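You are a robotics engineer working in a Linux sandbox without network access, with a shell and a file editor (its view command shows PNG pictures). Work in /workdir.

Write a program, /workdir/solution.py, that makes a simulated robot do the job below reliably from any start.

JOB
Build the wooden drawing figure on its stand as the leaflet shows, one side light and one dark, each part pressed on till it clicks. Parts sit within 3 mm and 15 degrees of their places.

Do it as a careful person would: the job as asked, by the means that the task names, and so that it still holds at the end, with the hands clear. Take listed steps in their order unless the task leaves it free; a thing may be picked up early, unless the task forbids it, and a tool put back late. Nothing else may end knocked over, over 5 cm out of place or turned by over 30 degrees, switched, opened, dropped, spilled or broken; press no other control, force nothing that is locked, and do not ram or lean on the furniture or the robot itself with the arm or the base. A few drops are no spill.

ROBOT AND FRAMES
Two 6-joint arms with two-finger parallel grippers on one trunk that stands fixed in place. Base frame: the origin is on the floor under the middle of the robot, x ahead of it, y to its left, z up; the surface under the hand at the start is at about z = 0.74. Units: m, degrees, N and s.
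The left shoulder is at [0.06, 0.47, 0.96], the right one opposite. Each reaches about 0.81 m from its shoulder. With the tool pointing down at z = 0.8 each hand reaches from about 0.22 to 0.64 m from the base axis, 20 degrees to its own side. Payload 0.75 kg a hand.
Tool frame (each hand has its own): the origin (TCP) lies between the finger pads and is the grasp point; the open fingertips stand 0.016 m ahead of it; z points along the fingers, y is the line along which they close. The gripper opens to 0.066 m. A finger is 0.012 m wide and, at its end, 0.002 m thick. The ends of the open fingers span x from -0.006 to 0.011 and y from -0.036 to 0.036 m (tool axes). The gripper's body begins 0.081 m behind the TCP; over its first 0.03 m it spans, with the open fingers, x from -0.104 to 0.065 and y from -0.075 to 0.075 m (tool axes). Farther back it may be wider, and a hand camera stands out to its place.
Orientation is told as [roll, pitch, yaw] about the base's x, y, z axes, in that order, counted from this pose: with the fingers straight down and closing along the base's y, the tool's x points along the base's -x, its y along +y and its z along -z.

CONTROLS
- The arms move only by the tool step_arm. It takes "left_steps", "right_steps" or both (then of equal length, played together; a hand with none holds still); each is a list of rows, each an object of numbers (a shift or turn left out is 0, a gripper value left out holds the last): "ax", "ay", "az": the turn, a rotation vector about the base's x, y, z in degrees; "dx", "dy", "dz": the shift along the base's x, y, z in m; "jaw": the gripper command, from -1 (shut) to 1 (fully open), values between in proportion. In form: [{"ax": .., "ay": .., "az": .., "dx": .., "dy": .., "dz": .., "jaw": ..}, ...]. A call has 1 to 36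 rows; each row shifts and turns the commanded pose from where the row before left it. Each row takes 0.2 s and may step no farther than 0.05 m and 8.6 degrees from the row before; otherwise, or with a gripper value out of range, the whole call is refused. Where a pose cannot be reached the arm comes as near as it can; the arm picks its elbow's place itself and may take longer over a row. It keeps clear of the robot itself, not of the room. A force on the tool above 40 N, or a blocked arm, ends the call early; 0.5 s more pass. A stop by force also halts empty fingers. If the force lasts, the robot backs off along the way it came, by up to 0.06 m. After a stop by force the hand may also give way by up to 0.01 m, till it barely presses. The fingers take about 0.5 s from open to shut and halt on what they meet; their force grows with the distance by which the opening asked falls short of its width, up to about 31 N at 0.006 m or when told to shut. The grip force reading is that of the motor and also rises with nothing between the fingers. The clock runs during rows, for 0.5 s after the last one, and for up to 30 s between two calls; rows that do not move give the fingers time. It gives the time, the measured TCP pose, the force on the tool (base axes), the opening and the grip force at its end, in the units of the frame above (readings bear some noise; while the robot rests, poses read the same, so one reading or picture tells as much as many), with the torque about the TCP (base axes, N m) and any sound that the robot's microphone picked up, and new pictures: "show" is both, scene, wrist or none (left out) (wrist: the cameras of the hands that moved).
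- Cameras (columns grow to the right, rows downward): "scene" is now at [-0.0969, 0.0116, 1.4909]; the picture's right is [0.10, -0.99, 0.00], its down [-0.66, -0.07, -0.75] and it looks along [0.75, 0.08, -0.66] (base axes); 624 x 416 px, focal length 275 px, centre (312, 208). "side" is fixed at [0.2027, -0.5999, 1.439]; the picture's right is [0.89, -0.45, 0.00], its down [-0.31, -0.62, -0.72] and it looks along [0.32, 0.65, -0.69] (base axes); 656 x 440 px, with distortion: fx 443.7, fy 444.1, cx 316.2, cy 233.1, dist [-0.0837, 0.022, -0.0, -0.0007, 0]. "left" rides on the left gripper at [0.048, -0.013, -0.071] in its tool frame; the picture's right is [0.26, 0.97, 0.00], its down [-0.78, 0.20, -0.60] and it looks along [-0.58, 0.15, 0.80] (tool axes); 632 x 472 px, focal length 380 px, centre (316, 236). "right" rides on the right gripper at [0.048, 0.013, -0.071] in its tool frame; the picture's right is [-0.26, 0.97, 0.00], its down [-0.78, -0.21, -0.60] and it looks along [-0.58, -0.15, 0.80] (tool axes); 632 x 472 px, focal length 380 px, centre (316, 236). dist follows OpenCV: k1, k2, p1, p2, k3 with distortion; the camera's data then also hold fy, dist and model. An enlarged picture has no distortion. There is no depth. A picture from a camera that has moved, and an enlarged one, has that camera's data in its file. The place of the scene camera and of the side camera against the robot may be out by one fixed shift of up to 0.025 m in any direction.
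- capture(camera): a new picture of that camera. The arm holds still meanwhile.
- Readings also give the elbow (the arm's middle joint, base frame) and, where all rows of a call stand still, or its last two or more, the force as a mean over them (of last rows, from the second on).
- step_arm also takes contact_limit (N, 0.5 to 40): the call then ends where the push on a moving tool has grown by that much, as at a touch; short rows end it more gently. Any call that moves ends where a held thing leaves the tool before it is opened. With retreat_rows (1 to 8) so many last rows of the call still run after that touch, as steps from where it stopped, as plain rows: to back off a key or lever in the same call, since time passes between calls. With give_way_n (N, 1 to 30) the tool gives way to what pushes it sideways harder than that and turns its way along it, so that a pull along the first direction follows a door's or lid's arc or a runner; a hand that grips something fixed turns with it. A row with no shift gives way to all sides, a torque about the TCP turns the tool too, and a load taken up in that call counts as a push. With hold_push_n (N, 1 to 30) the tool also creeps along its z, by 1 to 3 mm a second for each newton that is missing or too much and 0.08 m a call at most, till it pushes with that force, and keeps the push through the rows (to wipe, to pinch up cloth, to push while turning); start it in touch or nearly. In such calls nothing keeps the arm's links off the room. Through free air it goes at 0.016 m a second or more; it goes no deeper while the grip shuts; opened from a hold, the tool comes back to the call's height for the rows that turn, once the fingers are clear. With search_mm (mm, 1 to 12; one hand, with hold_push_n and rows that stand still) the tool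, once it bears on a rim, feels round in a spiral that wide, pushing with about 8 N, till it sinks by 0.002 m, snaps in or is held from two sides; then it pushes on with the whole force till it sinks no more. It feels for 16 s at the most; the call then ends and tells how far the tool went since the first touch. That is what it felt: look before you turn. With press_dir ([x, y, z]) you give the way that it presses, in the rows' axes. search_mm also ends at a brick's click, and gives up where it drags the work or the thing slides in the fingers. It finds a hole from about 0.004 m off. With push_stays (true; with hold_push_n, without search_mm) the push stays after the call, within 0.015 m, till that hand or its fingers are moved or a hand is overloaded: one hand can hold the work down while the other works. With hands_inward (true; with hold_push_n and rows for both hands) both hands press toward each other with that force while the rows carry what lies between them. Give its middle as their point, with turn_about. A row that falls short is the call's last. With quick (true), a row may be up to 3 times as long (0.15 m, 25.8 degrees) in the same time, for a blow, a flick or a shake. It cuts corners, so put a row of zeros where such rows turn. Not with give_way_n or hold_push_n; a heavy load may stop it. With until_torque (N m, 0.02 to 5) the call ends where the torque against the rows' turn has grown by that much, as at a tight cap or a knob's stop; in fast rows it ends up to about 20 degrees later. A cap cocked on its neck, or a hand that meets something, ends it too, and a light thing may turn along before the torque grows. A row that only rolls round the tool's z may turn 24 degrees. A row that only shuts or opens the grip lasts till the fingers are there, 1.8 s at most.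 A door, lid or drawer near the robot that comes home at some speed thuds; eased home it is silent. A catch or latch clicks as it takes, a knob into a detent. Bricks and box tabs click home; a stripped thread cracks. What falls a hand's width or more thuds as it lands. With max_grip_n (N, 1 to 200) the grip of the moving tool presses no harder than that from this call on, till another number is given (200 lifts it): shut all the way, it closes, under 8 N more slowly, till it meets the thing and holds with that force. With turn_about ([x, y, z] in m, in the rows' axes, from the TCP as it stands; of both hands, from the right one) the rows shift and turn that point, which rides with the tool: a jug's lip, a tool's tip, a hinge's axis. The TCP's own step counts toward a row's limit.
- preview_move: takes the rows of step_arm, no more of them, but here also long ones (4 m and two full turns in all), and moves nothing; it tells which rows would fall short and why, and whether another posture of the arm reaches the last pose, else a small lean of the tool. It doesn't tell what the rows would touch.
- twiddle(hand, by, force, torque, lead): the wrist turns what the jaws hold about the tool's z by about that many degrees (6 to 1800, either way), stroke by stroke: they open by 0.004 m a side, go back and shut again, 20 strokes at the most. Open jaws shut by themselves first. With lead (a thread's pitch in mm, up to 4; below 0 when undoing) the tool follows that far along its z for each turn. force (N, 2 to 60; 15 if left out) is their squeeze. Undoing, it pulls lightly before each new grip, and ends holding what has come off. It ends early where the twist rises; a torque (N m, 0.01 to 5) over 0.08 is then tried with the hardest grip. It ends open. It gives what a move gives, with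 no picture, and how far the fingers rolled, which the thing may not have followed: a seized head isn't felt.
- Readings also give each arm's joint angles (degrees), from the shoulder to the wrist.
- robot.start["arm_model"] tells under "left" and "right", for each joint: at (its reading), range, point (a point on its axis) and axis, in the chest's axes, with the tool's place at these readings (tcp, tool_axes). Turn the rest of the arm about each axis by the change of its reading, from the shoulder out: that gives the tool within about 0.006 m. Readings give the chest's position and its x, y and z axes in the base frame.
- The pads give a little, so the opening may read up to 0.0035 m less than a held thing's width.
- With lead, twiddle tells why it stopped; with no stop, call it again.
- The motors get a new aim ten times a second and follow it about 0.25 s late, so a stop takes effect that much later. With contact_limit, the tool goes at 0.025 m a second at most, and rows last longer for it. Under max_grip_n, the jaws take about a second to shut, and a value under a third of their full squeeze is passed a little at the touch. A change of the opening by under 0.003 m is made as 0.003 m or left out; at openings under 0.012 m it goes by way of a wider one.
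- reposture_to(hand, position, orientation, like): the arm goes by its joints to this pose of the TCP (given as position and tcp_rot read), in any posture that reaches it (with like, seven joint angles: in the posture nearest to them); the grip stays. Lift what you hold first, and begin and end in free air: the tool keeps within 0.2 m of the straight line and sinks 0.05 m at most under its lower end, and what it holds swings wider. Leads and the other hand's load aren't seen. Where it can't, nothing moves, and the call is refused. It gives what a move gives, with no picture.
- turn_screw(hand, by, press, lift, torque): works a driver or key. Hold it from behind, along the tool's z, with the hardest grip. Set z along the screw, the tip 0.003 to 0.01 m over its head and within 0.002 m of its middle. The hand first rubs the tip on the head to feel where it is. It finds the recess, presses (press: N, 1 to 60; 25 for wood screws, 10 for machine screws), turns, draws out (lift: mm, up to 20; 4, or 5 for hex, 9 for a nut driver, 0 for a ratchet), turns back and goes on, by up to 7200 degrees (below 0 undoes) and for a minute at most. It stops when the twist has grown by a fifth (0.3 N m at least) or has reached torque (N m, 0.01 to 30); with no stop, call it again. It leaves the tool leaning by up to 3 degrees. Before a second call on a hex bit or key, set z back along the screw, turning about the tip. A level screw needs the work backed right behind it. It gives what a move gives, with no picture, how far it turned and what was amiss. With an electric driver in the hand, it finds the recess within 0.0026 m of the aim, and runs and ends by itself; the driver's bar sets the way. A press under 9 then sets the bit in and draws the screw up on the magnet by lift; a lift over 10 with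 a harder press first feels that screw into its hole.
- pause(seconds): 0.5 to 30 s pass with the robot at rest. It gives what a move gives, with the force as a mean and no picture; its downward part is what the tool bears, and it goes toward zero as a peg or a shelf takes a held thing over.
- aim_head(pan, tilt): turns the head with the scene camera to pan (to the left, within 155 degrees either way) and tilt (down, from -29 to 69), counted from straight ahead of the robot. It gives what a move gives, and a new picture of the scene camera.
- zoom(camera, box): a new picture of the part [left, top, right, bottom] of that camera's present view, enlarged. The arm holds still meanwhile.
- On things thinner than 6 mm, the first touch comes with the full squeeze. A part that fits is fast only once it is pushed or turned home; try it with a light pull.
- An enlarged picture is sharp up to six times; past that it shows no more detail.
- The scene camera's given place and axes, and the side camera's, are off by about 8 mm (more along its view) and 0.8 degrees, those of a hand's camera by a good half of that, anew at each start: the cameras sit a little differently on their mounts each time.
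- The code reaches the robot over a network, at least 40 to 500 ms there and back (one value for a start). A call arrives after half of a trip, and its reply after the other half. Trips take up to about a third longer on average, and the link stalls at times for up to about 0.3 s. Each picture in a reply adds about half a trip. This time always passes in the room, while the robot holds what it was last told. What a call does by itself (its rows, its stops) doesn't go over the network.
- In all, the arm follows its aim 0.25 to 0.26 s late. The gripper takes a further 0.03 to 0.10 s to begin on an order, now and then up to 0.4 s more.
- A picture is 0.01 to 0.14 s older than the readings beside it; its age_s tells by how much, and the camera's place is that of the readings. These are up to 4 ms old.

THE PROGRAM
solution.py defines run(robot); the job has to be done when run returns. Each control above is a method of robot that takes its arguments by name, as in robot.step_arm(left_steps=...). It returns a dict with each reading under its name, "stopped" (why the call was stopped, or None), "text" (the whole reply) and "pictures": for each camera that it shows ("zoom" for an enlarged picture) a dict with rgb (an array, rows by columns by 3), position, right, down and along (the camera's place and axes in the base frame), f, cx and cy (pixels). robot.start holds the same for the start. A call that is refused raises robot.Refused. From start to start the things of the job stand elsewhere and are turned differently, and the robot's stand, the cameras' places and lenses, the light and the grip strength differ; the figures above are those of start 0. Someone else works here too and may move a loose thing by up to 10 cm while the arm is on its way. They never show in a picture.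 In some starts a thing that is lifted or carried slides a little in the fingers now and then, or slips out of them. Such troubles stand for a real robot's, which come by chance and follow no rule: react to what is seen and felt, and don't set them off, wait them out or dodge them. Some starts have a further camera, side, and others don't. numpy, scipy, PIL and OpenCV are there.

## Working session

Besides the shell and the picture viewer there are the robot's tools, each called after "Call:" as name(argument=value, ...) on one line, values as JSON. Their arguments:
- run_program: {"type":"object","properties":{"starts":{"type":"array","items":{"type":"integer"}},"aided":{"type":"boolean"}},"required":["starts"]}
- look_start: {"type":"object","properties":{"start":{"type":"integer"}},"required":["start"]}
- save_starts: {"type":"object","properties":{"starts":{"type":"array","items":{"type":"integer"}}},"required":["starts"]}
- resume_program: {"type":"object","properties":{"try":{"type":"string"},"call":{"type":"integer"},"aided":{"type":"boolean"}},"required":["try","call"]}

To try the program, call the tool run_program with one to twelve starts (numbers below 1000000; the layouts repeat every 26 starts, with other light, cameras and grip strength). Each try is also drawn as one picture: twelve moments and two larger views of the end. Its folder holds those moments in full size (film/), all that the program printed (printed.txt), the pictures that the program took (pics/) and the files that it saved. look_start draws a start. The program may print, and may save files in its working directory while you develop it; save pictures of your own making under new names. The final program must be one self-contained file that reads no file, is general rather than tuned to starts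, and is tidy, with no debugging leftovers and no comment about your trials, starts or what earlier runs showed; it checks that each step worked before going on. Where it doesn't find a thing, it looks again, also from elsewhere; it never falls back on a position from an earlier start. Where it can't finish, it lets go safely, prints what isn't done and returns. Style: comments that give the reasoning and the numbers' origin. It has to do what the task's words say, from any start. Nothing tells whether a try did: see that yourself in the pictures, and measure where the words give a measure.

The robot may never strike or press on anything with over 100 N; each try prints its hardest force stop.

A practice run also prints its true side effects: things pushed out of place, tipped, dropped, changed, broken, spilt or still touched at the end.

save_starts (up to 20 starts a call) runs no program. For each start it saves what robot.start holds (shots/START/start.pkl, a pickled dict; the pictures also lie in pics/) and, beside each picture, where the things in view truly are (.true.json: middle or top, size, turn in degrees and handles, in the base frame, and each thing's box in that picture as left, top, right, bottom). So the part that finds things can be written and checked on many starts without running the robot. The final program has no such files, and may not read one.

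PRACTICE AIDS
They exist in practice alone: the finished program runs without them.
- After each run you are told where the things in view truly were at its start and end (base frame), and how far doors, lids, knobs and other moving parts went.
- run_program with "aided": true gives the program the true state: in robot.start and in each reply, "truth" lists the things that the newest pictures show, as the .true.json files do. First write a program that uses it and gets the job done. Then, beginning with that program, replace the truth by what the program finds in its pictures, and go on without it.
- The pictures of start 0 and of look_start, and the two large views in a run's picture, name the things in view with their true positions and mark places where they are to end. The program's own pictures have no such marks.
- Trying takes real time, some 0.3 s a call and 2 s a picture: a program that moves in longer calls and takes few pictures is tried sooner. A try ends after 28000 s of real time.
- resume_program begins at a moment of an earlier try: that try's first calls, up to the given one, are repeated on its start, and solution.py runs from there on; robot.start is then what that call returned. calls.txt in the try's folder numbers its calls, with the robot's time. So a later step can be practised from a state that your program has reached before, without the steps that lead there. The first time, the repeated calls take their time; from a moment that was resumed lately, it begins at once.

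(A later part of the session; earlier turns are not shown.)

```bash
cd /workdir && cat src/a_geo.py src/b_shapes.py
```

```text
import collections
import functools
import itertools

import cv2
import numpy as np
from scipy.sparse.csgraph import dijkstra
from scipy.spatial import ConvexHull, KDTree
from scipy.spatial.transform import Rotation

MM = 1e-3
DEG = np.pi / 180
UP = np.array([0.0, 0.0, 1.0])


# ---------------------------------------------------------------------------
# Poses (4 x 4 matrices)
# ---------------------------------------------------------------------------

def unit(v):
    v = np.asarray(v, float)
    return v / (np.linalg.norm(v, axis=-1, keepdims=True) + 1e-12)


def pose(rot=None, at=(0, 0, 0)):
    out = np.eye(4)
    if rot is not None:
        out[:3, :3] = rot
    out[:3, 3] = at
    return out


def shift(x=0.0, y=0.0, z=0.0):
    return pose(None, (x, y, z))


def turn(vector, about=(0, 0, 0)):
    """The turn by a rotation vector about a point."""
    rot = cv2.Rodrigues(np.array(vector, float))[0]
    return pose(rot, about - rot @ np.asarray(about, float))


def rx(angle):
    return turn((angle, 0, 0))


def ry(angle):
    return turn((0, angle, 0))


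def rz(angle):
    return turn((0, 0, angle))


def rotvec(T):
    return Rotation.from_matrix(T[:3, :3]).as_rotvec()


def inv(T):
    return pose(T[:3, :3].T, -T[:3, :3].T @ T[:3, 3])


def apply(T, points):
    return np.asarray(points, float) @ T[:3, :3].T + T[:3, 3]


def frame(z, x, at=(0, 0, 0)):
    """The pose with this z axis whose x axis is nearest to x."""
    z = unit(z)
    x = unit(np.asarray(x, float) - z * (z @ x))
    return pose(np.column_stack([x, np.cross(z, x), z]), at)


def swing(a, b):
    """The rotation vector of the shortest turn from direction a to b."""
    axis = np.cross(unit(a), unit(b))
    return unit(axis) * np.arctan2(np.linalg.norm(axis), unit(a) @ unit(b))


def angle(a, b):
    return np.linalg.norm(swing(a, b))


def gap(A, B):
    """Distance and angle between two poses."""
    return np.linalg.norm(A[:3, 3] - B[:3, 3]), np.linalg.norm(rotvec(inv(A) @ B))


def blend(A, B, share):
    """The pose that share of the straight way from A to B."""
    rot = turn(rotvec(B @ inv(A)) * share)[:3, :3] @ A[:3, :3]
    return pose(rot, A[:3, 3] + share * (B[:3, 3] - A[:3, 3]))


# ---------------------------------------------------------------------------
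# Shapes
# ---------------------------------------------------------------------------
# Sizes are in mm, measured from the outlines in close-up pictures. A part's frame has its origin
# at the mouth of its hole and z up along the figure; x runs from the light side to the dark one,
# and the toes point along -y. Turned pieces are given as (height, radius).

PROFILES = {
    "pin": [(0, 2.0), (6.6, 2.0), (8, 1.0)],
    "shin ball": [(0, 5.8), (2, 6.9), (4.5, 7.1), (6.8, 6.75), (9.5, 5.2)],
    "shin": [(9.7, 5.9), (10.6, 6.2), (29, 8.0), (41.4, 8.9), (51.4, 8.3), (56, 6.4)],
    "thigh ball": [(0, 6.6), (2.3, 8), (5.5, 8.4), (8.1, 7.9), (11.2, 6.1)],
    "thigh": [(10.9, 6.3), (11.9, 7.9), (32.2, 10.1), (46, 11.1), (57, 10.5), (62, 8.2)],
    "upper arm ball": [(0, 6.5), (2.6, 8), (5.5, 8.3), (8, 7.9), (10.7, 6.4)],
    "upper arm": [(11, 6.9), (12, 9.1), (44.5, 7.2), (48, 5.8)],
    "forearm ball": [(0, 5.4), (2, 6.5), (4.2, 6.8), (6.5, 6.4), (8.7, 5.1)],
    "forearm": [(8.8, 5.3), (9.8, 6.5), (33, 5.65), (36, 4.4)],
    "hand ball": [(0, 5.4), (2, 6.5), (4.2, 6.8), (6.5, 6.4), (9.6, 5), (12.8, 3.9)],
    "hand": [(10, 6.5), (16, 9.1), (24, 9.45), (31.9, 7.5), (36, 3.4)],
    "hips": [(0, 29.2), (3.2, 31), (11.9, 31), (24, 27), (32.3, 19.7)],
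    "chest ball": [(0, 10), (4, 12.3), (7.8, 13), (12.5, 12.3), (16, 9.7)],
    "chest": [(15, 17.3), (18.2, 21), (41, 26.7), (55, 28.6), (63, 25.8)],
    "shoulder": [(42.5, 3.6), (45, 7.7), (47.2, 9.5), (52.8, 11.2), (58, 10.4), (59.5, 8)],
    "head ball": [(0, 5.8), (2.2, 7.1), (4.9, 7.6), (7.4, 7.3), (10, 5.7)],
    "head": [(8.6, 6.1), (15.2, 10.1), (19, 12.3), (28, 14.55), (35.7, 14), (42.6, 10.3), (46, 4)],
    "stand": [(0, 55), (14.7, 55), (18, 51.7)],
    "rod": [(18, 2.5), (160, 2.5), (162, 1.6)],
}
# Depth over width of the pieces that are oval.
OVAL = {"hand": 0.51, "hips": 0.54, "chest": 0.57}
# Corners (half width, y, height) of a foot and of its print on the stand.
FOOT = [(5.1, 11.8, 0), (7.7, 6.6, 0), (8.4, -17.6, 0), (5.7, -28.4, 0), (0.6, -31.3, 0),
        (5.6, 12, 0.9), (8.4, 6.7, 1), (9.05, -18, 1), (6.2, -29, 1), (0.7, -32, 1),
        (5.6, 12, 14), (8.4, 6.7, 13.9), (9.05, -18, 11.8), (6.2, -29, 9.6), (0.7, -32, 9.1),
        (4.35, 9.7, 16), (6.7, 5.4, 16), (7.1, -17.5, 14.1), (3.75, -29.2, 11.7)]
PRINT = [(6.5, 13, 18.1), (9.5, 6.3, 18.1), (10.3, -18.2, 18.1), (7.3, -30, 18.1), (0.4, -33.5, 18.1)]
LEGS, SHOULDERS, PIN = 19.0, 37.5, 8.0
# The board that the kit lies on: its size, and its parking pins as (across, along) from its middle.
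BOARD = (250, 600, 9)
BOARD_PINS = ([(9, s * v) for s in (-1, 1) for v in (110, 185, 255)]
              + [(-70, s * v) for s in (-1, 1) for v in (185, 255)] + [(86, -135), (86, 221)])
TABLE = 0.74
FLOOR = TABLE + BOARD[2] * MM


class Piece:
    """A convex piece: its corners, its faces' planes, and what it looks like."""

    def __init__(self, corners, stuff):
        self.points, self.stuff = np.asarray(corners, float) * MM, stuff
        planes = ConvexHull(self.points, qhull_options="QJ").equations
        self.planes = planes[np.unique(planes.round(3), axis=0, return_index=True)[1]]

    def outside(self, points):
        """How far points lie outside, at least (below 0: inside)."""
        return (points @ self.planes[:, :3].T + self.planes[:, 3]).max(-1)


def turned(name, stuff, x=0.0, z=0.0):
    height, radius = np.array(PROFILES[name], float).T[..., None]
    around = np.linspace(0, 2 * np.pi, int(np.clip(radius.max() * 4, 12, 56)) // 4 * 4, endpoint=False)
    rings = [x + radius * np.cos(around), radius * OVAL.get(name, 1) * np.sin(around), z + height + 0 * around]
    return Piece(np.stack(rings, -1).reshape(-1, 3), stuff)


def mirrored(corners, stuff, x=0.0):
    return Piece(np.vstack([corners, np.multiply(corners, (-1, 1, 1))]) + (x, 0, 0), stuff)


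def box(xs, ys, zs, stuff="black"):
    return Piece(list(itertools.product(xs, ys, zs)), stuff)


def kind_of(name):
    return name.replace("light ", "").replace("dark ", "")


def height_of(name):
    """Where a part's pin begins (mm)."""
    return 16 if "foot" in name else PROFILES[kind_of(name)][-1][0]


def pieces_of(name):
    kind, wood, top = kind_of(name), "dark" if "dark" in name else "light", height_of(name)
    if kind == "stand":
        return [turned("stand", wood), turned("rod", "metal"),
                mirrored(PRINT, "cream", -LEGS), turned("pin", "metal", -LEGS, top),
                mirrored(PRINT, "dark", LEGS), turned("pin", "metal", LEGS, top)]
    out = [mirrored(FOOT, wood)] if kind == "foot" else [turned(k, wood) for k in (kind, kind + " ball") if k in PROFILES]
    if kind not in ("hand", "head"):
        out.append(turned("pin", "metal", 0, top))
    if kind == "chest":
        for x, stuff in ((-SHOULDERS, "light"), (SHOULDERS, "dark")):
            out += [turned("shoulder", stuff, x), turned("pin", "metal", x, height_of("shoulder"))]
    return out


class Thing:
    """Rigid pieces with a pose."""

    def __init__(self, name, T, pieces=None):
        self.name, self.T = name, T
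        self.pieces = pieces or SHAPES[name]
        self.points = np.vstack([piece.points for piece in self.pieces])
        solid = np.vstack([piece.points for piece in self.pieces if piece.stuff != "metal"])
        self.middle = (solid.min(0) + solid.max(0)) / 2
        self.score, self.seen, self.merit = 0.0, 0, 0.0

    @property
    def centre(self):
        return apply(self.T, self.middle)


def both(*kinds):
    return [shade + kind for kind in kinds for shade in ("light ", "dark ")]


# The leaflet's order.
ORDER = both("foot", "shin", "thigh") + ["hips", "chest", "head"] + both("upper arm", "forearm", "hand")
SHAPES = {name: pieces_of(name) for name in ["stand"] + ORDER}


def seat_of(name):
    """A part's place in the stand's frame."""
    kind = kind_of(name)
    stack = ["stand", "foot", "shin", "thigh", "hips"]
    arm = ["shoulder", "upper arm", "forearm", "hand"]
    stack += arm if kind in arm else ["chest", "head"]
    x = (SHOULDERS if kind in arm else LEGS) * (("dark" in name) - ("light" in name))
    return shift(x * MM, 0, sum(height_of(k) for k in stack[:stack.index(kind)]) * MM)


# A finger's edges, as (z, half width, distance beyond half the opening). Its middle lies at x = 2.4.
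FINGER = [(16, 4.6, 0.1), (16, 5.7, 0.9), (-14, 14.5, 2.7), (-14, 11.6, 14.7), (-60, 30, 7), (-60, 28, 36)]
PADS = 2.4
# The rest of a hand, from its outline (x, z) and half width: rail, camera, bracket opposite the camera, wrist.
HAND_BODY = [Piece([(x, side * half, z) for x, z in outline for side in (-1, 1)], "black") for outline, half in (
    ([(-38, -81), (30, -81), (30, -112), (-38, -112)], 75),
    ([(65, -83), (57, -70), (40, -79), (25, -88), (48, -93)], 24),
    ([(-106, -92), (-117, -116), (-74, -141), (-36, -138), (-36, -110)], 25),
    ([(-36, -112), (36, -112), (36, -235), (-36, -235)], 36))]


@functools.cache
def fingers(opening, edges=6):
    return [Piece([(PADS + s * half, side * (opening / MM / 2 + y), z) for z, half, y in FINGER[:edges] for s in (-1, 1)],
                  "black") for side in (-1, 1)]
```

```bash
cd /workdir && cat src/c_vision.py
```

```text
# ---------------------------------------------------------------------------
# Pictures and outline fitting
# ---------------------------------------------------------------------------

def ramp(value, low, high):
    return np.clip((value - low) / (high - low), 0, 1)


def woodness(rgb):
    """How much colours look like either wood.

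    Both woods have red over blue by 0.45 to 0.7 (log); board, table, paper and gripper stay under
    0.3. Yellow things are told by their green, which is far over their blue.
    """
    r, g, b = np.moveaxis(np.log(rgb + 8), -1, 0)
    return ramp(r - b, 0.22, 0.42) * ramp(r - g, 0.02, 0.12) * ramp(g - b, 0.68, 0.55)


class View:
    """A picture with its camera. T is the camera's pose (x right, y down, z along)."""

    def __init__(self, picture):
        rot = np.column_stack([picture[k] for k in ("right", "down", "along")])
        self.T = pose(Rotation.from_matrix(rot).as_matrix(), picture["position"])
        self.f = picture["f"]
        # The given centre counts from the picture's corner, array indices from the first pixel's middle.
        self.centre = np.array([picture["cx"], picture["cy"]]) - 0.5
        self.rgb = cv2.GaussianBlur(picture["rgb"].astype(np.float32), (0, 0), 0.8)
        self.size = np.array(self.rgb.shape[1::-1])
        self.wood = woodness(self.rgb).astype(np.float32)

    def project(self, points):
        """Pixels and depths of points."""
        local = apply(inv(self.T), points)
        depth = np.maximum(local[..., 2], 0.005)
        return local[..., :2] / depth[..., None] * self.f + self.centre, depth

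    def ray(self, pixels):
        pixels = np.asarray(pixels, float)
        local = np.concatenate([(pixels - self.centre) / self.f, np.ones(pixels.shape[:-1] + (1,))], -1)
        return local @ self.T[:3, :3].T

    def on_plane(self, pixels, z):
        ray = self.ray(pixels)
        return self.T[:3, 3] + ray * ((z - self.T[2, 3]) / ray[..., 2:])

    def holds(self, pixels, border=0):
        return ((pixels > border) & (pixels < self.size - 1 - border)).all(-1)


def sample(image, pixels):
    pixels = pixels.astype(np.float32)
    return cv2.remap(image, pixels[..., 0], pixels[..., 1], cv2.INTER_LINEAR, borderMode=cv2.BORDER_REPLICATE)


class Hull:
    """The outline of one piece of a thing in a view."""

    def __init__(self, view, thing, piece):
        self.thing, self.piece = thing, piece
        points = apply(thing.T, piece.points)
        pixels, depth = view.project(points)
        self.low, self.high = pixels.min(0), pixels.max(0)
        self.shows = depth.max() > 0.02 and (self.high > 0).all() and (self.low < view.size).all()
        self.ahead = depth.min() > 0.01
        self.index = cv2.convexHull(pixels.astype(np.float32), returnPoints=False)[:, 0]
        self.points, self.corners, self.depth = points[self.index], pixels[self.index], depth[self.index]
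        self.edges = np.roll(self.corners, -1, 0) - self.corners
        self.normals = unit(self.edges[:, ::-1] * [1, -1])
        self.offsets = (self.normals * self.corners).sum(1)
        self.eye = apply(inv(thing.T), view.T[:3, 3])

    def outside(self, pixels):
        """How far pixels lie outside (below 0: inside)."""
        return (pixels @ self.normals.T - self.offsets).max(1)

    def hides(self, points):
        """Whether points that show within the outline lie behind every face that looks at the camera."""
        planes = self.piece.planes
        planes = planes[planes[:, :3] @ self.eye + planes[:, 3] > 0]
        return (apply(inv(self.thing.T), points) @ planes[:, :3].T + planes[:, 3] < -0.05 * MM).all(1)

    def walk(self, spacing):
        """Points spaced evenly along the outline, with their edges' numbers and shares along these."""
        lengths = np.linalg.norm(np.roll(self.points, -1, 0) - self.points, axis=1)
        ends = np.cumsum(lengths)
        way = np.arange(spacing / 2, ends[-1], max(spacing, ends[-1] / 200))
        edge = np.searchsorted(ends, way)
        share = 1 - (ends[edge] - way) / lengths[edge]
        return self.points[edge] + share[:, None] * (np.roll(self.points, -1, 0) - self.points)[edge], edge, share


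class Outline:
    """Points on the visible outlines of things in a view, one every 1.5 mm. Screens only hide."""

    def __init__(self, view, things, screens=()):
        self.view = view
        hulls = [Hull(view, thing, piece) for thing in [*things, *screens] for piece in thing.pieces]
        hulls = [hull for hull in hulls if hull.shows]
        found = [(np.zeros((0, 3)), np.zeros((0, 2)), np.zeros(0, int))]
        for k, hull in enumerate(hulls):
            if hull.thing in things and hull.ahead:
                places, edge, _ = hull.walk(1.5 * MM)
                found.append((places, hull.normals[edge], np.full(len(edge), k)))
        places, normals, source = map(np.concatenate, zip(*found))
        stuff = np.array([hull.piece.stuff for hull in hulls] + [""])[source]
        owner = np.array([things.index(hull.thing) if hull.thing in things else -1 for hull in hulls] + [-1])[source]
        pixels, depth = view.project(places)
        keep = view.holds(pixels, 4)
        for k, hull in enumerate(hulls):
            # Edges within 0.7 mm of what may hide them can't be told from its own.
            margin = max(1.5, 0.7 * MM * view.f / hull.depth.mean()) * (2 if hull.thing in screens else 1)
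            near = np.flatnonzero(keep & (source != k) & (pixels > hull.low - margin).all(1)
                                  & (pixels < hull.high + margin).all(1))
            if not len(near):
                continue
            out = hull.outside(pixels[near])
            own = owner[near] == (things.index(hull.thing) if hull.thing in things else -1)
            seam = own & (stuff[near] == hull.piece.stuff) & (hull.outside(pixels[near] + normals[near]) < 1)
            inside = places[near].copy()
            rim = out > -1
            if rim.any():
                inward = unit(hull.corners.mean(0) - pixels[near[rim]]) * (out[rim, None] + 1.5) * 1.5
                inside[rim] = view.T[:3, 3] + view.ray(pixels[near[rim]] + inward) * depth[near[rim], None]
            keep[near[seam | ((out < np.where(own, 0, margin)) & hull.hides(inside))]] = False
        self.places, self.pixels, self.normals = places[keep], pixels[keep], normals[keep]
        self.stuff, self.owner, self.scale = stuff[keep], owner[keep], view.f / depth[keep]

    def edges(self, way):
        """How strong, and how like the expected one, an edge is at these distances (pixels) along each normal."""
        step = way[1] - way[0]
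        inset, span = max(2, int(round(2 / step))), max(1, int(round(1 / step)))
        way = way[0] + np.arange(-inset, len(way) + inset) * step
        line = self.pixels[:, None] + way[None, :, None] * self.normals[:, None]
        side = self.normals[:, None, ::-1] * [1, -1] * max(1.2, step / 2)
        rgb = sum(sample(self.view.rgb, line + k * side) for k in (-1, 0, 1)) / 3
        wood = sample(self.view.wood, line)
        at = np.arange(inset, len(way) - inset)
        inner, outer = np.log(rgb[:, at - inset] + 8), np.log(rgb[:, at + inset] + 8)
        strength = np.linalg.norm(rgb[:, at + span] - rgb[:, at - span], axis=2)
        strength /= (rgb[:, at - inset] + rgb[:, at + inset]).mean(2) / 2 + 30
        more = np.moveaxis(inner - outer, 2, 0)
        wood_in, wood_out = wood[:, at - inset], wood[:, at + inset]
        # Wood has to lie inside its edge, with something less red outside or, if it is dark, paler.
        wooden = wood_in * np.maximum(0.25, np.maximum(1 - wood_out, ramp(more[0] - more[2], 0.08, 0.25)))
        like = {"light": wooden * ramp(inner[..., 0], 3.9, 4.4),
                "dark": np.maximum(wooden * ramp(more[0], 1.0, 0.6), wood_in * ramp(-more[0], 0.2, 0.5)),
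                "cream": ramp(more[2], 0.05, 0.25),
                "metal": 0.5 * (1 - 0.8 * wood_in),
                "black": ramp(-more[1], 0.15, 0.6) * ramp(inner[..., 1], 4.6, 4.2),
                "board": ramp(more[2] - more[1], 0.03, 0.1) * (1 - wood_out)}
        likeness = sum((self.stuff == stuff)[:, None] * value for stuff, value in like.items())
        return strength, cv2.blur(likeness.astype(np.float32), (3, 1))

    def find(self, reach):
        """The nearest fitting edge within reach (m) of each point: how far out it lies (m), and how sure that is."""
        reach = np.maximum(reach * self.scale, 2.5)
        step = max(0.5, np.median(reach) / 14)
        way = np.arange(-1, 2 * int(np.median(reach) * 1.3 / step) + 2) * step
        way -= way.mean()
        strength, likeness = self.edges(way)
        rank = np.sqrt(strength) * likeness * np.exp(-0.5 * (way / reach[:, None]) ** 2)
        rows = np.arange(len(reach))
        best = rank[:, 1:-1].argmax(1) + 1
        sure = ramp(rank[rows, best], 0.04, 0.35)
        for _ in range(2):
            uphill = np.stack([strength[rows, best + k] for k in (-1, 0, 1)]).argmax(0) - 1
            best = np.clip(best + uphill, 1, len(way) - 2)
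        before, peak, after = (strength[rows, best + k] for k in (-1, 0, 1))
        fine = np.clip(0.5 * (after - before) / np.maximum(2 * peak - before - after, 1e-6), -1, 1)
        return (way[best] + fine * step) / self.scale, sure * ramp(peak, 0.03, 0.12)

    def slopes(self):
        """How far the points move along their normals for each metre that they are shifted."""
        local = apply(inv(self.view.T), self.places)
        along = -(self.normals * local[:, :2]).sum(1) / local[:, 2]
        return np.column_stack([self.normals, along]) @ self.view.T[:3, :3].T


class Slack:
    """One way in which poses may be wrong: the members move together about a hinge, by these sigmas."""

    def __init__(self, members, hinge, shifts, turns):
        self.members, self.hinge = members, hinge
        self.sigma = np.r_[np.broadcast_to(shifts, 3) * MM, np.broadcast_to(turns, 3) * DEG]
        self.used = np.zeros(6)

    def move(self, step):
        change = self.hinge @ shift(*step[:3]) @ turn(step[3:]) @ inv(self.hinge)
        for member in self.members:
            member.T = change @ member.T
        self.hinge = shift(*(self.hinge[:3, :3] @ step[:3])) @ self.hinge
        self.used += step


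def fit(views, things, slacks, reaches, screens=()):
    """Takes up the slacks so that the things' outlines lie on the pictures' edges.

    Each round looks for edges within the next of the reaches (mm). Leaves in each thing the share
    of its outline that found its edge (score), and gives the covariance of the slacks.
    """
    prior = np.diag(np.concatenate([slack.sigma for slack in slacks]) ** -2)
    known = prior
    for reach in np.multiply(reaches, MM):
        rows = []
        for view in views:
            line = Outline(view, things, screens)
            if not len(line.places):
                continue
            g = line.slopes()
            columns = []
            for slack in slacks:
                sign = np.array([thing in slack.members for thing in things])[line.owner] * 1.0 - (view in slack.members)
                lever = np.cross(line.places - slack.hinge[:3, 3], g)
                columns += [sign[:, None] * (part @ slack.hinge[:3, :3]) for part in (g, lever)]
            rows.append((np.hstack(columns), *line.find(reach), line.scale, line.owner))
        if not rows:
            break
        J, miss, sure, scale, owner = map(np.concatenate, zip(*rows))
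        # Edges are good to 0.4 pixels and shapes to 0.15 mm, but their errors hold over three points or so.
        noise = np.hypot(0.4 / scale, 0.15 * MM)
        spread = np.maximum(reach / 3, 1.5 * noise)
        used = np.concatenate([slack.used for slack in slacks])
        step = np.zeros(len(used))
        for _ in range(4):
            weight = sure / (1 + ((miss - J @ step) / spread) ** 2) ** 2 / (3 * np.maximum(noise, reach / 6) ** 2)
            known = J.T @ (J * weight[:, None]) + prior
            step = np.linalg.solve(known, J.T @ (weight * miss) - prior @ used)
        for slack, share in zip(slacks, step.reshape(-1, 6)):
            slack.move(share)
        agree = np.minimum(2 * sure, 1) * np.exp(-0.5 * ((miss - J @ step) / (2 * noise)) ** 2)
        for k, thing in enumerate(things):
            mine = owner == k
            thing.score, thing.seen = agree[mine].sum() / (mine.sum() + 3), mine.sum()
    return np.linalg.inv(known)


def search(view, things, screens, reach):
    """The shift across the view, up to reach (m), that lays the things' outlines best on wooden edges."""
    line = Outline(view, things, screens)
    wooden = np.flatnonzero((line.stuff == "light") | (line.stuff == "dark"))
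    if len(wooden) < 15:
        return np.zeros(3)
    wooden = wooden[::len(wooden) // 400 + 1]
    # Work at about a pixel a millimetre.
    shrink = min(1.0, 1000 / np.median(line.scale[wooden]))
    scale = shrink * np.median(line.scale[wooden])
    rgb, wood = (cv2.resize(image, None, fx=shrink, fy=shrink, interpolation=cv2.INTER_AREA) for image in (view.rgb, view.wood))
    level = rgb.mean(2) + 30
    across, down = (cv2.Sobel(rgb, -1, k, 1 - k) / 4 for k in (1, 0))
    r = int(reach * scale) + 1
    total = np.zeros((2 * r + 1, 2 * r + 1), np.float32)
    bins = np.round(np.arctan2(*line.normals[wooden].T[::-1]) / (np.pi / 6)).astype(int) % 12
    for k in set(bins):
        c, s = np.cos(k * np.pi / 6), np.sin(k * np.pi / 6)
        inner, outer = (cut(wood, (round(side * 2 * c), round(side * 2 * s)), wood.shape[::-1]) for side in (-1, 1))
        edge = np.minimum(np.linalg.norm(c * across + s * down, axis=2) / level, 0.25) * inner * (1 - 0.65 * outer)
        edge = np.pad(cv2.GaussianBlur(edge, (0, 0), 1.3), r + 1)
        for u, v in np.round((line.pixels[wooden[bins == k]] + 0.5) * shrink + 0.5).astype(int):
            total += edge[v:v + 2 * r + 1, u:u + 2 * r + 1]
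    way = np.arange(-r, r + 1) / r
    v, u = np.unravel_index((total * np.exp(-0.3 * (way[:, None] ** 2 + way ** 2))).argmax(), total.shape)
    return view.T[:3, :2] @ (u - r, v - r) / scale


def cut(image, corner, size):
    """A window (column, row; width, height) of a map, with zeros beyond its border."""
    return cv2.warpAffine(image, np.float32([[1, 0, -corner[0]], [0, 1, -corner[1]]]), (int(size[0]), int(size[1])),
                          flags=cv2.INTER_NEAREST)
```

```bash
cd /workdir && cat src/d_arm.py src/e_survey.py
```

```text
# ---------------------------------------------------------------------------
# The arms
# ---------------------------------------------------------------------------

# Link lengths, from robot.start["arm_model"]: elbow offset, upper arm, forearm, wrist to TCP.
ELBOW, UPPER, FORE, HAND = 0.0595, 0.3, 0.3, 0.1998
# Joint ranges less a margin. The wrist always bends the same way and the elbow never straightens,
# so that no path crosses a singular posture.
RANGES = np.radians([[-168, 168], [-95, 68.5], [27, 173], [-166, 166], [12, 121], [-166, 166]])
# The joints' stiffness (N m a radian), from how far they yield to a known load.
STIFFNESS = np.array([230, 185, 230, 60, 75, 40])
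STROKE = 0.066


def axis_turns(axis, angles):
    """Rotation matrices about the y (1) or z (2) axis."""
    i, j = (axis + 1) % 3, (axis + 2) % 3
    out = np.zeros(np.shape(angles) + (3, 3))
    out[..., axis, axis] = 1
    out[..., i, i] = out[..., j, j] = np.cos(angles)
    out[..., j, i] = np.sin(angles)
    out[..., i, j] = -np.sin(angles)
    return out


class Arm:
    """One arm. Its commanded pose is tracked as joint angles (aim), beside the read ones (q)."""

    def __init__(self, robot, name):
        self.robot, self.name = robot, name
        self.side = 1 if name == "left" else -1
        self.shoulder = np.add(robot.start["chest position"], robot.start["arm_model"][name]["point"][1])
        self.note(robot.start)
        self.aim = self.q
        self.trim = np.zeros((6, 3))
        # The camera's pose on the tool as it is given, and as it is measured.
        self.mount = self.camera = inv(self.T) @ View(robot.start["pictures"][name]).T
        # What the pictures add to the read pose: a shift (base axes) and a turn (tool axes).
        self.off, self.askew = np.zeros(3), np.eye(4)
        # The thing held, its pose in the tool's frame, its weight, and the tool's pose where it was taken.
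        self.load, self.grip, self.weight, self.source = None, None, 0.0, None

    def note(self, reply):
        """Takes over this arm's readings."""
        key = self.name + "_"
        rot = Rotation.from_euler("xyz", reply[key + "tcp_rot"], degrees=True).as_matrix() * [-1, 1, -1]
        self.note_pose(pose(rot, reply[key + "position"]))
        self.opening = reply[key + "finger_gap"]
        self.force = np.array(reply.get(key + "mean force", reply[key + "force"]))
        return reply

    def note_pose(self, T):
        self.T, self.q = T, self.joints(T, anyhow=True)

    def where(self):
        """Where the tool is believed to be."""
        return shift(*self.off) @ self.T @ self.askew

    def reading(self, T):
        """What the tool's pose reads when it is at T."""
        return shift(*-self.off) @ T @ inv(self.askew)

    def seen_at(self, T):
        self.off = T[:3, 3] - self.T[:3, 3]
        self.askew = pose(self.T[:3, :3].T @ T[:3, :3])

    def links(self, q):
        """The elbows, wrists and tool poses at these joint angles."""
        q = np.moveaxis(np.asarray(q), -1, 0)
        rot = axis_turns(2, -self.side * q[0]) @ axis_turns(1, q[1])
        elbow = self.shoulder + rot @ [ELBOW, 0, UPPER]
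        rot = rot @ axis_turns(1, q[2])
        wrist = elbow + rot[..., 2] * FORE
        rot = rot @ axis_turns(2, -self.side * q[3]) @ axis_turns(1, q[4]) @ axis_turns(2, -self.side * q[5])
        T = np.zeros(q.shape[1:] + (4, 4))
        T[..., :3, :3], T[..., :3, 3], T[..., 3, 3] = rot, wrist + rot[..., 2] * HAND, 1
        return elbow, wrist, T

    def tool(self, q):
        return self.links(q)[2]

    def joints(self, T, anyhow=False):
        """The joint angles for tool poses; NaN where they are out of range."""
        x, y, z = np.moveaxis(T[..., :3, 3] - HAND * T[..., :3, 2] - self.shoulder, -1, 0)
        upper, kink = np.hypot(ELBOW, UPPER), np.arctan2(ELBOW, UPPER)
        bend = np.arccos(np.clip((x * x + y * y + z * z - upper ** 2 - FORE ** 2) / (2 * upper * FORE), -1, 1))
        heading = np.arctan2(y, x)
        lift = np.arctan2(np.hypot(x, y), z) - np.arctan2(FORE * np.sin(bend), upper + FORE * np.cos(bend)) - kink
        rest = axis_turns(1, -lift - bend - kink) @ axis_turns(2, -heading) @ T[..., :3, :3]
        q = np.stack([-self.side * heading, lift, bend + kink,
                      -self.side * np.arctan2(rest[..., 1, 2], rest[..., 0, 2]),
                      np.arccos(np.clip(rest[..., 2, 2], -1, 1)),
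                      -self.side * np.arctan2(rest[..., 2, 1], -rest[..., 2, 0])], -1)
        inside = ((q >= RANGES[:, 0]) & (q <= RANGES[:, 1])).all(-1, keepdims=True)
        return q if anyhow else np.where(inside, q, np.nan)

    def jacobian(self, q):
        """The tool's shift and turn for each radian of each joint."""
        T = self.tool(q)
        near = self.tool(q + np.eye(6) * 1e-5)
        return np.array([np.r_[N[:3, 3] - T[:3, 3], rotvec(N @ inv(T))] for N in near]).T / 1e-5

    def lag(self, q, way, push=0.0):
        """How far the command has to lead each joint that comes to rest at q, going this way (-1, 0, 1).

        Gravity sags shoulder and elbow, and friction grows with the same load (both measured by
        stepping the joints to and fro). To push down with some newtons, the command leads further.
        """
        elbow, wrist, T = self.links(q)
        out = unit((wrist - self.shoulder) * [1, 1, 0])
        reach = (0.7 * wrist + 0.3 * T[:3, 3] - self.shoulder) @ out
        fore = (0.7 * wrist + 0.3 * T[:3, 3] - elbow) @ out
        sag = np.array([0, -2.35 * reach, -1.9 * fore, 0, 0, 0])
        play = np.array([0.25, 0.1 + 1.35 * reach, 0.2 + 1.1 * fore, 0.17, 0.13, 0.23])
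        force = self.weight - push
        return (sag + way * play) * DEG + (self.jacobian(q)[2] * force / STIFFNESS if force else 0)

    def rows(self, path, pace):
        """Rows that take the command along straight lines in joint space."""
        out = []
        for q0, q1 in zip([self.aim] + path, path):
            probe = self.tool(np.linspace(q0, q1, 9))
            far, turned = 8 * np.max([gap(A, B) for A, B in zip(probe, probe[1:])], axis=0)
            count = int(max(far / 0.04, max(turned, np.abs(q1 - q0).max()) / (7 * DEG)) / pace) + 1
            poses = self.tool(np.linspace(q0, q1, count + 1))
            for A, B in zip(poses, poses[1:]):
                step = np.r_[B[:3, 3] - A[:3, 3], rotvec(B @ inv(A)) / DEG]
                out.append(dict(zip(("dx", "dy", "dz", "ax", "ay", "az"), step.tolist())))
        return out

    def step(self, rows, **options):
        return self.note(self.robot.step_arm(**{self.name + "_steps": rows}, **options))

    def drive(self, path, pace=1.0, **options):
        """Takes the command through these joint angles. Gives the last reply."""
        rows = self.rows(list(path), pace)
        self.aim = path[-1]
        while True:
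            reply = self.step(rows[:36], **options)
            rows = rows[36:]
            # A row that falls short ends the call, too, and leaves the command where the arm got to.
            if "out of reach" in reply["text"]:
                reply["stopped"] = "out of reach"
            if reply["stopped"]:
                self.aim = self.q + self.lag(self.q, 0)
            if reply["stopped"] or not rows:
                return reply

    def anchor(self, q):
        """Sets the command to q outright. Needed after calls that move it by themselves; in free air only."""
        T = self.tool(q)
        rot = Rotation.from_matrix(T[:3, :3] * [-1, 1, -1]).as_euler("xyz", degrees=True)
        self.note(self.robot.reposture_to(hand=self.name, position=T[:3, 3].tolist(), orientation=rot.tolist(),
                                          like=np.insert(q / DEG, 2, 0).tolist()))
        self.aim = q

    def glide(self, poses, pace=0.4, **options):
        """Goes through read poses that lie close together.

        A joint that turns back first has to take up its friction. That is done on the spot, or else
        the joints would set off one after the other and swing the tool some millimetres aside.
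        """
        path, q = [], self.q
        for T in poses:
            goal = self.joints(T, anyhow=True)
            way = (np.sign(goal - q) * (np.abs(goal - q) > 0.04 * DEG)).astype(int)
            lead = self.lag(goal, way) + self.trim[range(6), way] * np.abs(way)
            path += [q + lead, np.where(way, goal, q) + lead]
            q = goal
        reply = self.drive(path, pace, **options)
        self.last = way, goal
        return reply

    def settle(self, T, within=1.0 * MM, tries=4, pace=0.4):
        """Brings the read pose to T, learning what is left of each joint's lag. Tells whether it got there."""
        def there():
            far, turned = gap(self.T, T)
            return far < within and turned < within * 15

        for _ in range(tries):
            if there() or self.glide([T], pace)["stopped"]:
                break
            way, goal = self.last
            self.trim[range(6), way] += 0.5 * np.clip(goal - self.q, -0.3 * DEG, 0.3 * DEG)
            self.trim = np.clip(self.trim, -0.4 * DEG, 0.4 * DEG)
        return there()

    def jaws(self, opening, **options):
        return self.step([{"jaw": float(np.clip(2 * opening / STROKE - 1, -1, 1))}], **options)


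# ---------------------------------------------------------------------------
# Finding things on the table
# ---------------------------------------------------------------------------

# The part of the table that is searched (x and y ranges): all that the arms can reach.
AREA = np.array([[0.20, 0.80], [-0.56, 0.56]])
# How far a part's axis tilts from the upright when it lies; this follows from its taper.
LYING = {"shin": 87, "thigh": 86, "upper arm": 93, "forearm": 92, "hand": 98, "hips": 100, "chest": 86, "head": 78}
ROUND = ("shin", "thigh", "upper arm", "forearm", "head")


def rests(name):
    """The ways in which a part can rest, as poses with its middle over the origin. Upright is the last."""
    kind = kind_of(name)
    ways = [rx(LYING[kind] * DEG)] if kind in LYING else [ry(np.pi / 2), ry(-np.pi / 2)] if kind == "foot" else []
    if kind == "chest":
        ways.append(ways[0] @ rz(np.pi))
    thing = Thing(name, None)
    ways = [way @ shift(*-thing.middle) for way in ways + [np.eye(4)]]
    return [shift(0, 0, -apply(way, thing.points)[:, 2].min()) @ way for way in ways]


RESTS = {name: rests(name) for name in SHAPES}


class Board(Thing):
    """The board that the kit lies on. Its frame is at the middle of its top."""

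    def __init__(self, T):
        across, along, thick = np.divide(BOARD, (2, 2, 1))
        super().__init__("board", T, [box((-across, across), (-along, along), (-thick, 0), "board")])

    def inside(self, points):
        """How far points lie within its edges."""
        return (np.multiply(BOARD[:2], MM / 2) - np.abs(apply(inv(self.T), points)[..., :2])).min(-1)

    def floor(self, points):
        """The height of what lies under points. The step is spread over 8 mm, as places are no surer."""
        return TABLE + (FLOOR - TABLE) * ramp(self.inside(points), -1 * MM, 7 * MM)

    def bear(self, thing, eye):
        """Slides a thing along the line of sight till it rests on table or board; a picture hardly tells its distance."""
        way = unit(thing.centre - eye)
        for _ in range(3):
            points = apply(thing.T, thing.points)
            high = (points[:, 2] - self.floor(points)).min()
            thing.T = shift(*(way / -way[2] if way[2] < -0.4 else -UP) * high * 0.9) @ thing.T


def lying_slack(thing, shifts=4.0, turns=10.0):
    """A loose thing may be off in the table's plane; it may also lean on a pin or the board's edge."""
    return Slack([thing], shift(*thing.centre), (shifts, shifts, 0.4), (turns / 2, turns / 2, turns))


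class TopView:
    """Pictures from one standpoint, laid onto the table's plane at 1 mm a pixel (rows: x, columns: y)."""

    def __init__(self, views, screens=()):
        self.views, self.screens, self.eye = views, screens, views[0].T[:3, 3]
        xs, ys = (np.arange(low, high, MM) for low, high in AREA)
        self.grid = np.stack([*np.meshgrid(xs, ys, indexing="ij"), np.full((len(xs), len(ys)), FLOOR)], -1)
        self.rgb = np.zeros(self.grid.shape, np.float32)
        self.wood = np.zeros(self.grid.shape[:2], np.float32)
        self.seen = np.zeros(self.grid.shape[:2], bool)
        for view in views:
            pixels, depth = view.project(self.grid)
            shown = view.holds(pixels, 1) & (depth > 0.02)
            if not shown.any():
                continue
            rgb, wood = sample(view.rgb, pixels)[shown], sample(view.wood, pixels)[shown]
            # Brightness counts against table and board, which are the cool-coloured things.
            cool = rgb[:, 1] > rgb[:, 0]
            self.rgb[shown] = rgb / np.median(rgb[cool if cool.sum() > 500 else slice(None), 1])
            self.wood[shown] = wood
            self.seen |= shown
        for screen in screens:
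            self.seen &= self.cover(screen) == 0
        self.wood *= self.seen
        pale = ramp(self.rgb[..., 0], 0.9, 1.15)
        self.light, self.dark = self.wood * (0.5 + 0.5 * pale), self.wood * (1 - 0.9 * pale)

    def cells(self, points):
        """Where points show in the top view (column, row)."""
        drop = np.maximum(self.eye[2] - points[..., 2:], 0.01)
        flat = self.eye[:2] + (points[..., :2] - self.eye[:2]) * (self.eye[2] - FLOOR) / drop
        return np.clip((flat - AREA[:, 0]) / MM, -5000, 5000)[..., ::-1].astype(np.float32)

    def cover(self, thing, stuffs=("light", "dark", "black")):
        """The mask of what a thing covers."""
        return painted([self.cells(apply(thing.T, piece.points)) for piece in thing.pieces if piece.stuff in stuffs],
                       self.wood.shape)

    def shade(self, name):
        """The map of a part's wood. The other wood counts a little: light parts have shaded rims."""
        return self.wood if name in ("stand", "chest") else self.dark if "dark" in name else self.light

    def likeness(self, thing):
        """How much more of its wood lies within a thing's outline than in a ring around it."""
        clouds = [self.cells(apply(thing.T, piece.points)) for piece in thing.pieces if piece.stuff != "metal"]
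        corner, size = window(np.vstack(clouds), 6)
        weights = stamp(painted([cloud - corner for cloud in clouds], size[::-1]), 9)
        return (cut(self.shade(thing.name), corner, size) * weights).sum()

    def find_board(self):
        r, g, b = np.moveaxis(np.log(self.rgb + 0.05), -1, 0)
        blue = cv2.morphologyEx(((b > g - 0.01) & (b > r + 0.02) & self.seen).astype(np.uint8), cv2.MORPH_OPEN, np.ones((9, 9)))
        blue = cv2.resize(blue.astype(np.float32), None, fx=0.25, fy=0.25, interpolation=cv2.INTER_AREA) - 0.4
        found = []
        for yaw in np.arange(-30, 31, 2) * DEG:
            corners = apply(rz(yaw), np.multiply([(-1, -1, 0), (-1, 1, 0), (1, 1, 0), (1, -1, 0)], BOARD) / 8)[:, 1::-1]
            mask = np.zeros((201, 201), np.float32)
            cv2.fillConvexPoly(mask, np.round(corners + 100).astype(np.int32), 1)
            _, best, _, (column, row) = cv2.minMaxLoc(cv2.matchTemplate(np.pad(blue, 100), mask, cv2.TM_CCORR))
            found.append((best / mask.sum(), yaw, self.grid[4 * row + 2, 4 * column + 2]))
        best, yaw, middle = max(found, key=lambda entry: entry[0])
        return Board(shift(*middle) @ rz(yaw)) if best > 0.2 else None

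    def clutter(self, board, things):
        """Points on what is neither table, board nor part. White beyond the board is the standing leaflet."""
        r, g, b = np.moveaxis(np.log(self.rgb + 0.05), -1, 0)
        other = self.seen & ((g < r + 0.03) | (g > 0.4)) & (board.inside(self.grid) < -0.01)
        local = apply(inv(board.T), self.grid)
        for thing in things:
            other &= cv2.dilate(self.cover(thing), np.ones((13, 13))) == 0
        white = other & (g > 0.3) & (np.abs(r - b) < 0.3) & (local[..., 0] > 0.15) & (np.abs(local[..., 1]) < 0.42)
        points = []
        for mask, grow, heights in ((other, 35, (0.015, 0.035)), (white, 11, np.arange(0, 0.28, 0.015))):
            mask = cv2.morphologyEx(cv2.morphologyEx(mask.astype(np.uint8), cv2.MORPH_CLOSE, np.ones((5, 5))),
                                    cv2.MORPH_OPEN, np.ones((grow, grow)))[::12, ::12]
            if grow == 11:
                mask = mask & (np.cumsum(mask, 0) == 1)
            # The leaflet leans back by about a quarter of its height.
            points += [self.grid[::12, ::12][mask > 0] + (0.25 * height * (grow == 11), 0, height) for height in heights]
        return np.vstack(points)

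    def guesses(self, name, board, blob):
        """The best poses of a part within a blob (left, top, width, height, area), by masks at 2 mm a pixel."""
        middle = self.grid[blob[1] + blob[3] // 2, blob[0] + blob[2] // 2].copy()
        middle[2] = board.floor(middle)
        solid = [piece.points for piece in SHAPES[name] if piece.stuff in ("light", "dark")]
        found = []
        for way in RESTS[name]:
            alike = way[2, 2] > 0.9 and kind_of(name) in ROUND + ("stand",)
            yaws = np.arange(0, 360, 360 if alike else 12) * DEG
            clouds = [self.cells(apply(way, points) @ axis_turns(2, -yaws) + middle) / 2 for points in solid]
            corner, size = window(np.concatenate(clouds, 1).reshape(-1, 2), 3)
            room = np.maximum(blob[2:4] // 2 - size // 3, 8) + size
            start = (blob[:2] + blob[2:4] // 2) // 2 - room // 2
            shade = cv2.resize(cut(self.shade(name), 2 * start, 2 * room), tuple(room), interpolation=cv2.INTER_AREA)
            tried = []
            for k, yaw in enumerate(yaws):
                mask = painted([cloud[k] - corner for cloud in clouds], size[::-1])
                if 4 * mask.sum() > 2.2 * blob[4]:
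                    continue
                _, best, _, at = cv2.minMaxLoc(cv2.matchTemplate(shade, stamp(mask, 5), cv2.TM_CCORR))
                tried.append((best, yaw, middle + np.r_[(start + at - corner)[::-1] * 2 * MM, 0]))
            # A part looks much alike from several sides: keep the best pose of each quarter turn.
            while tried:
                best, yaw, at = max(tried, key=lambda entry: entry[0])
                found.append((best, name, at, shift(*at) @ rz(yaw) @ way))
                tried = [entry for entry in tried if np.cos(entry[1] - yaw) < 0.3]
        return [entry for entry in found if entry[0] > 0.3]

    def turn_stand(self, stand):
        """Turns the stand so that its prints lie on the palest and the darkest patch."""
        spots = np.array([(x, y, 18) for x in (-LEGS, LEGS) for y in range(-28, 10, 4)]) * MM

        def contrast(T):
            cream, dark = sample(self.rgb, self.cells(apply(T, spots))[None]).reshape(2, -1, 3)
            return cream[:, 2].mean() - dark[:, 0].mean()
        stand.T = max((stand.T @ rz(yaw * DEG) for yaw in range(0, 360, 5)), key=contrast)

    def judge(self, thing, board, known, reaches):
        """Fits a guess and gives its merit: up to 1 for its edges, up to 1 for its mask, less for leaning."""
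        views = [view for view in self.views if view.holds(view.project(thing.centre)[0], -60)]
        near = [other for other in known if np.linalg.norm(other.centre - thing.centre) < 0.12]
        fit(views, [thing], [lying_slack(thing)], reaches, [*near, *self.screens])
        board.bear(thing, self.eye)
        lean = min(angle(thing.T[2, :3], way[2, :3]) for way in RESTS[thing.name])
        thing.merit = thing.score + self.likeness(thing) - 0.25 * lean
        return thing.merit

    def find(self, names, board, known=(), near=None):
        """Finds these things among the wooden blobs (near a point, if given), apart from the things known."""
        taken = np.zeros(self.wood.shape, np.uint8)
        for thing in known:
            taken |= self.cover(thing)
        free = ((self.wood > 0.5) & (cv2.dilate(taken, np.ones((3, 3))) == 0)).astype(np.uint8)
        _, labels, blobs, _ = cv2.connectedComponentsWithStats(cv2.morphologyEx(free, cv2.MORPH_OPEN, np.ones((5, 5))))
        guesses = []
        for label, blob in enumerate(blobs):
            if label == 0 or blob[4] < 110 or blob[2:4].max() > 330:
                continue
            mine = labels == label
            if near is not None and np.linalg.norm(self.grid[mine] - near, axis=1).min() > 0.03:
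                continue
            pale = (self.light[mine] > self.dark[mine]).sum()
            for name in names:
                if (blob[4] - pale if "dark" in name else pale) > 80:
                    guesses += self.guesses(name, board, blob)
        # Only guesses that come near the best one for their spot are worth fitting, and few of them finely.
        rough = []
        merits, spots = np.array([g[0] for g in guesses]), np.array([g[2] for g in guesses])
        for best, name, at, T in guesses:
            if best > 0.78 * merits[np.linalg.norm(spots - at, axis=1) < 0.012].max():
                thing = Thing(name, T)
                if name == "stand":
                    self.turn_stand(thing)
                if self.judge(thing, board, known, (3.5, 2)) > 0.6:
                    rough.append(thing)
        merits, spots = np.array([t.merit for t in rough]), np.array([t.centre for t in rough])
        fine = [thing for thing, at in zip(rough, spots)
                if thing.merit > merits[np.linalg.norm(spots - at, axis=1) < 0.012].max() - 0.35
                and self.judge(thing, board, known, (2, 1.5, 1)) > 1.0]
        chosen = {}
        for thing in sorted(fine, key=lambda thing: -thing.merit):
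            mask = self.cover(thing)
            if thing.name not in chosen and (mask & taken).sum() < 0.3 * mask.sum():
                chosen[thing.name] = thing
                taken |= mask
        return chosen


def painted(clouds, shape):
    """The mask of the convex hulls of these clouds of pixels."""
    mask = np.zeros(shape, np.uint8)
    for cloud in clouds:
        cv2.fillConvexPoly(mask, np.round(cv2.convexHull(cloud.astype(np.float32)) * 8).astype(np.int32), 1, shift=3)
    return mask


def window(cloud, margin):
    corner = np.floor(cloud.min(0)).astype(int) - margin
    return corner, np.ceil(cloud.max(0)).astype(int) + margin + 1 - corner


def stamp(mask, width):
    """Weights that give the mean within a mask less the mean in a ring around it."""
    ring = cv2.dilate(mask, np.ones((width, width))) - mask
    return mask * np.float32(1 / max(mask.sum(), 1)) - ring * np.float32(1 / max(ring.sum(), 1))


def level(views, board):
    """Corrects the scene camera's height and tilt by the board's known size."""
    # The camera may be off by a fixed 25 mm and a further 8 mm and 0.8 degrees.
    slacks = [Slack(views, shift(*views[0].T[:3, 3]), (0.01, 0.01, 16), (0.8, 0.8, 0.001)),
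              Slack([board], board.T, (30, 30, 0.01), (0.001, 0.001, 5))]
    fit(views, [board], slacks, (20, 15, 10, 6, 4, 3, 2))
```

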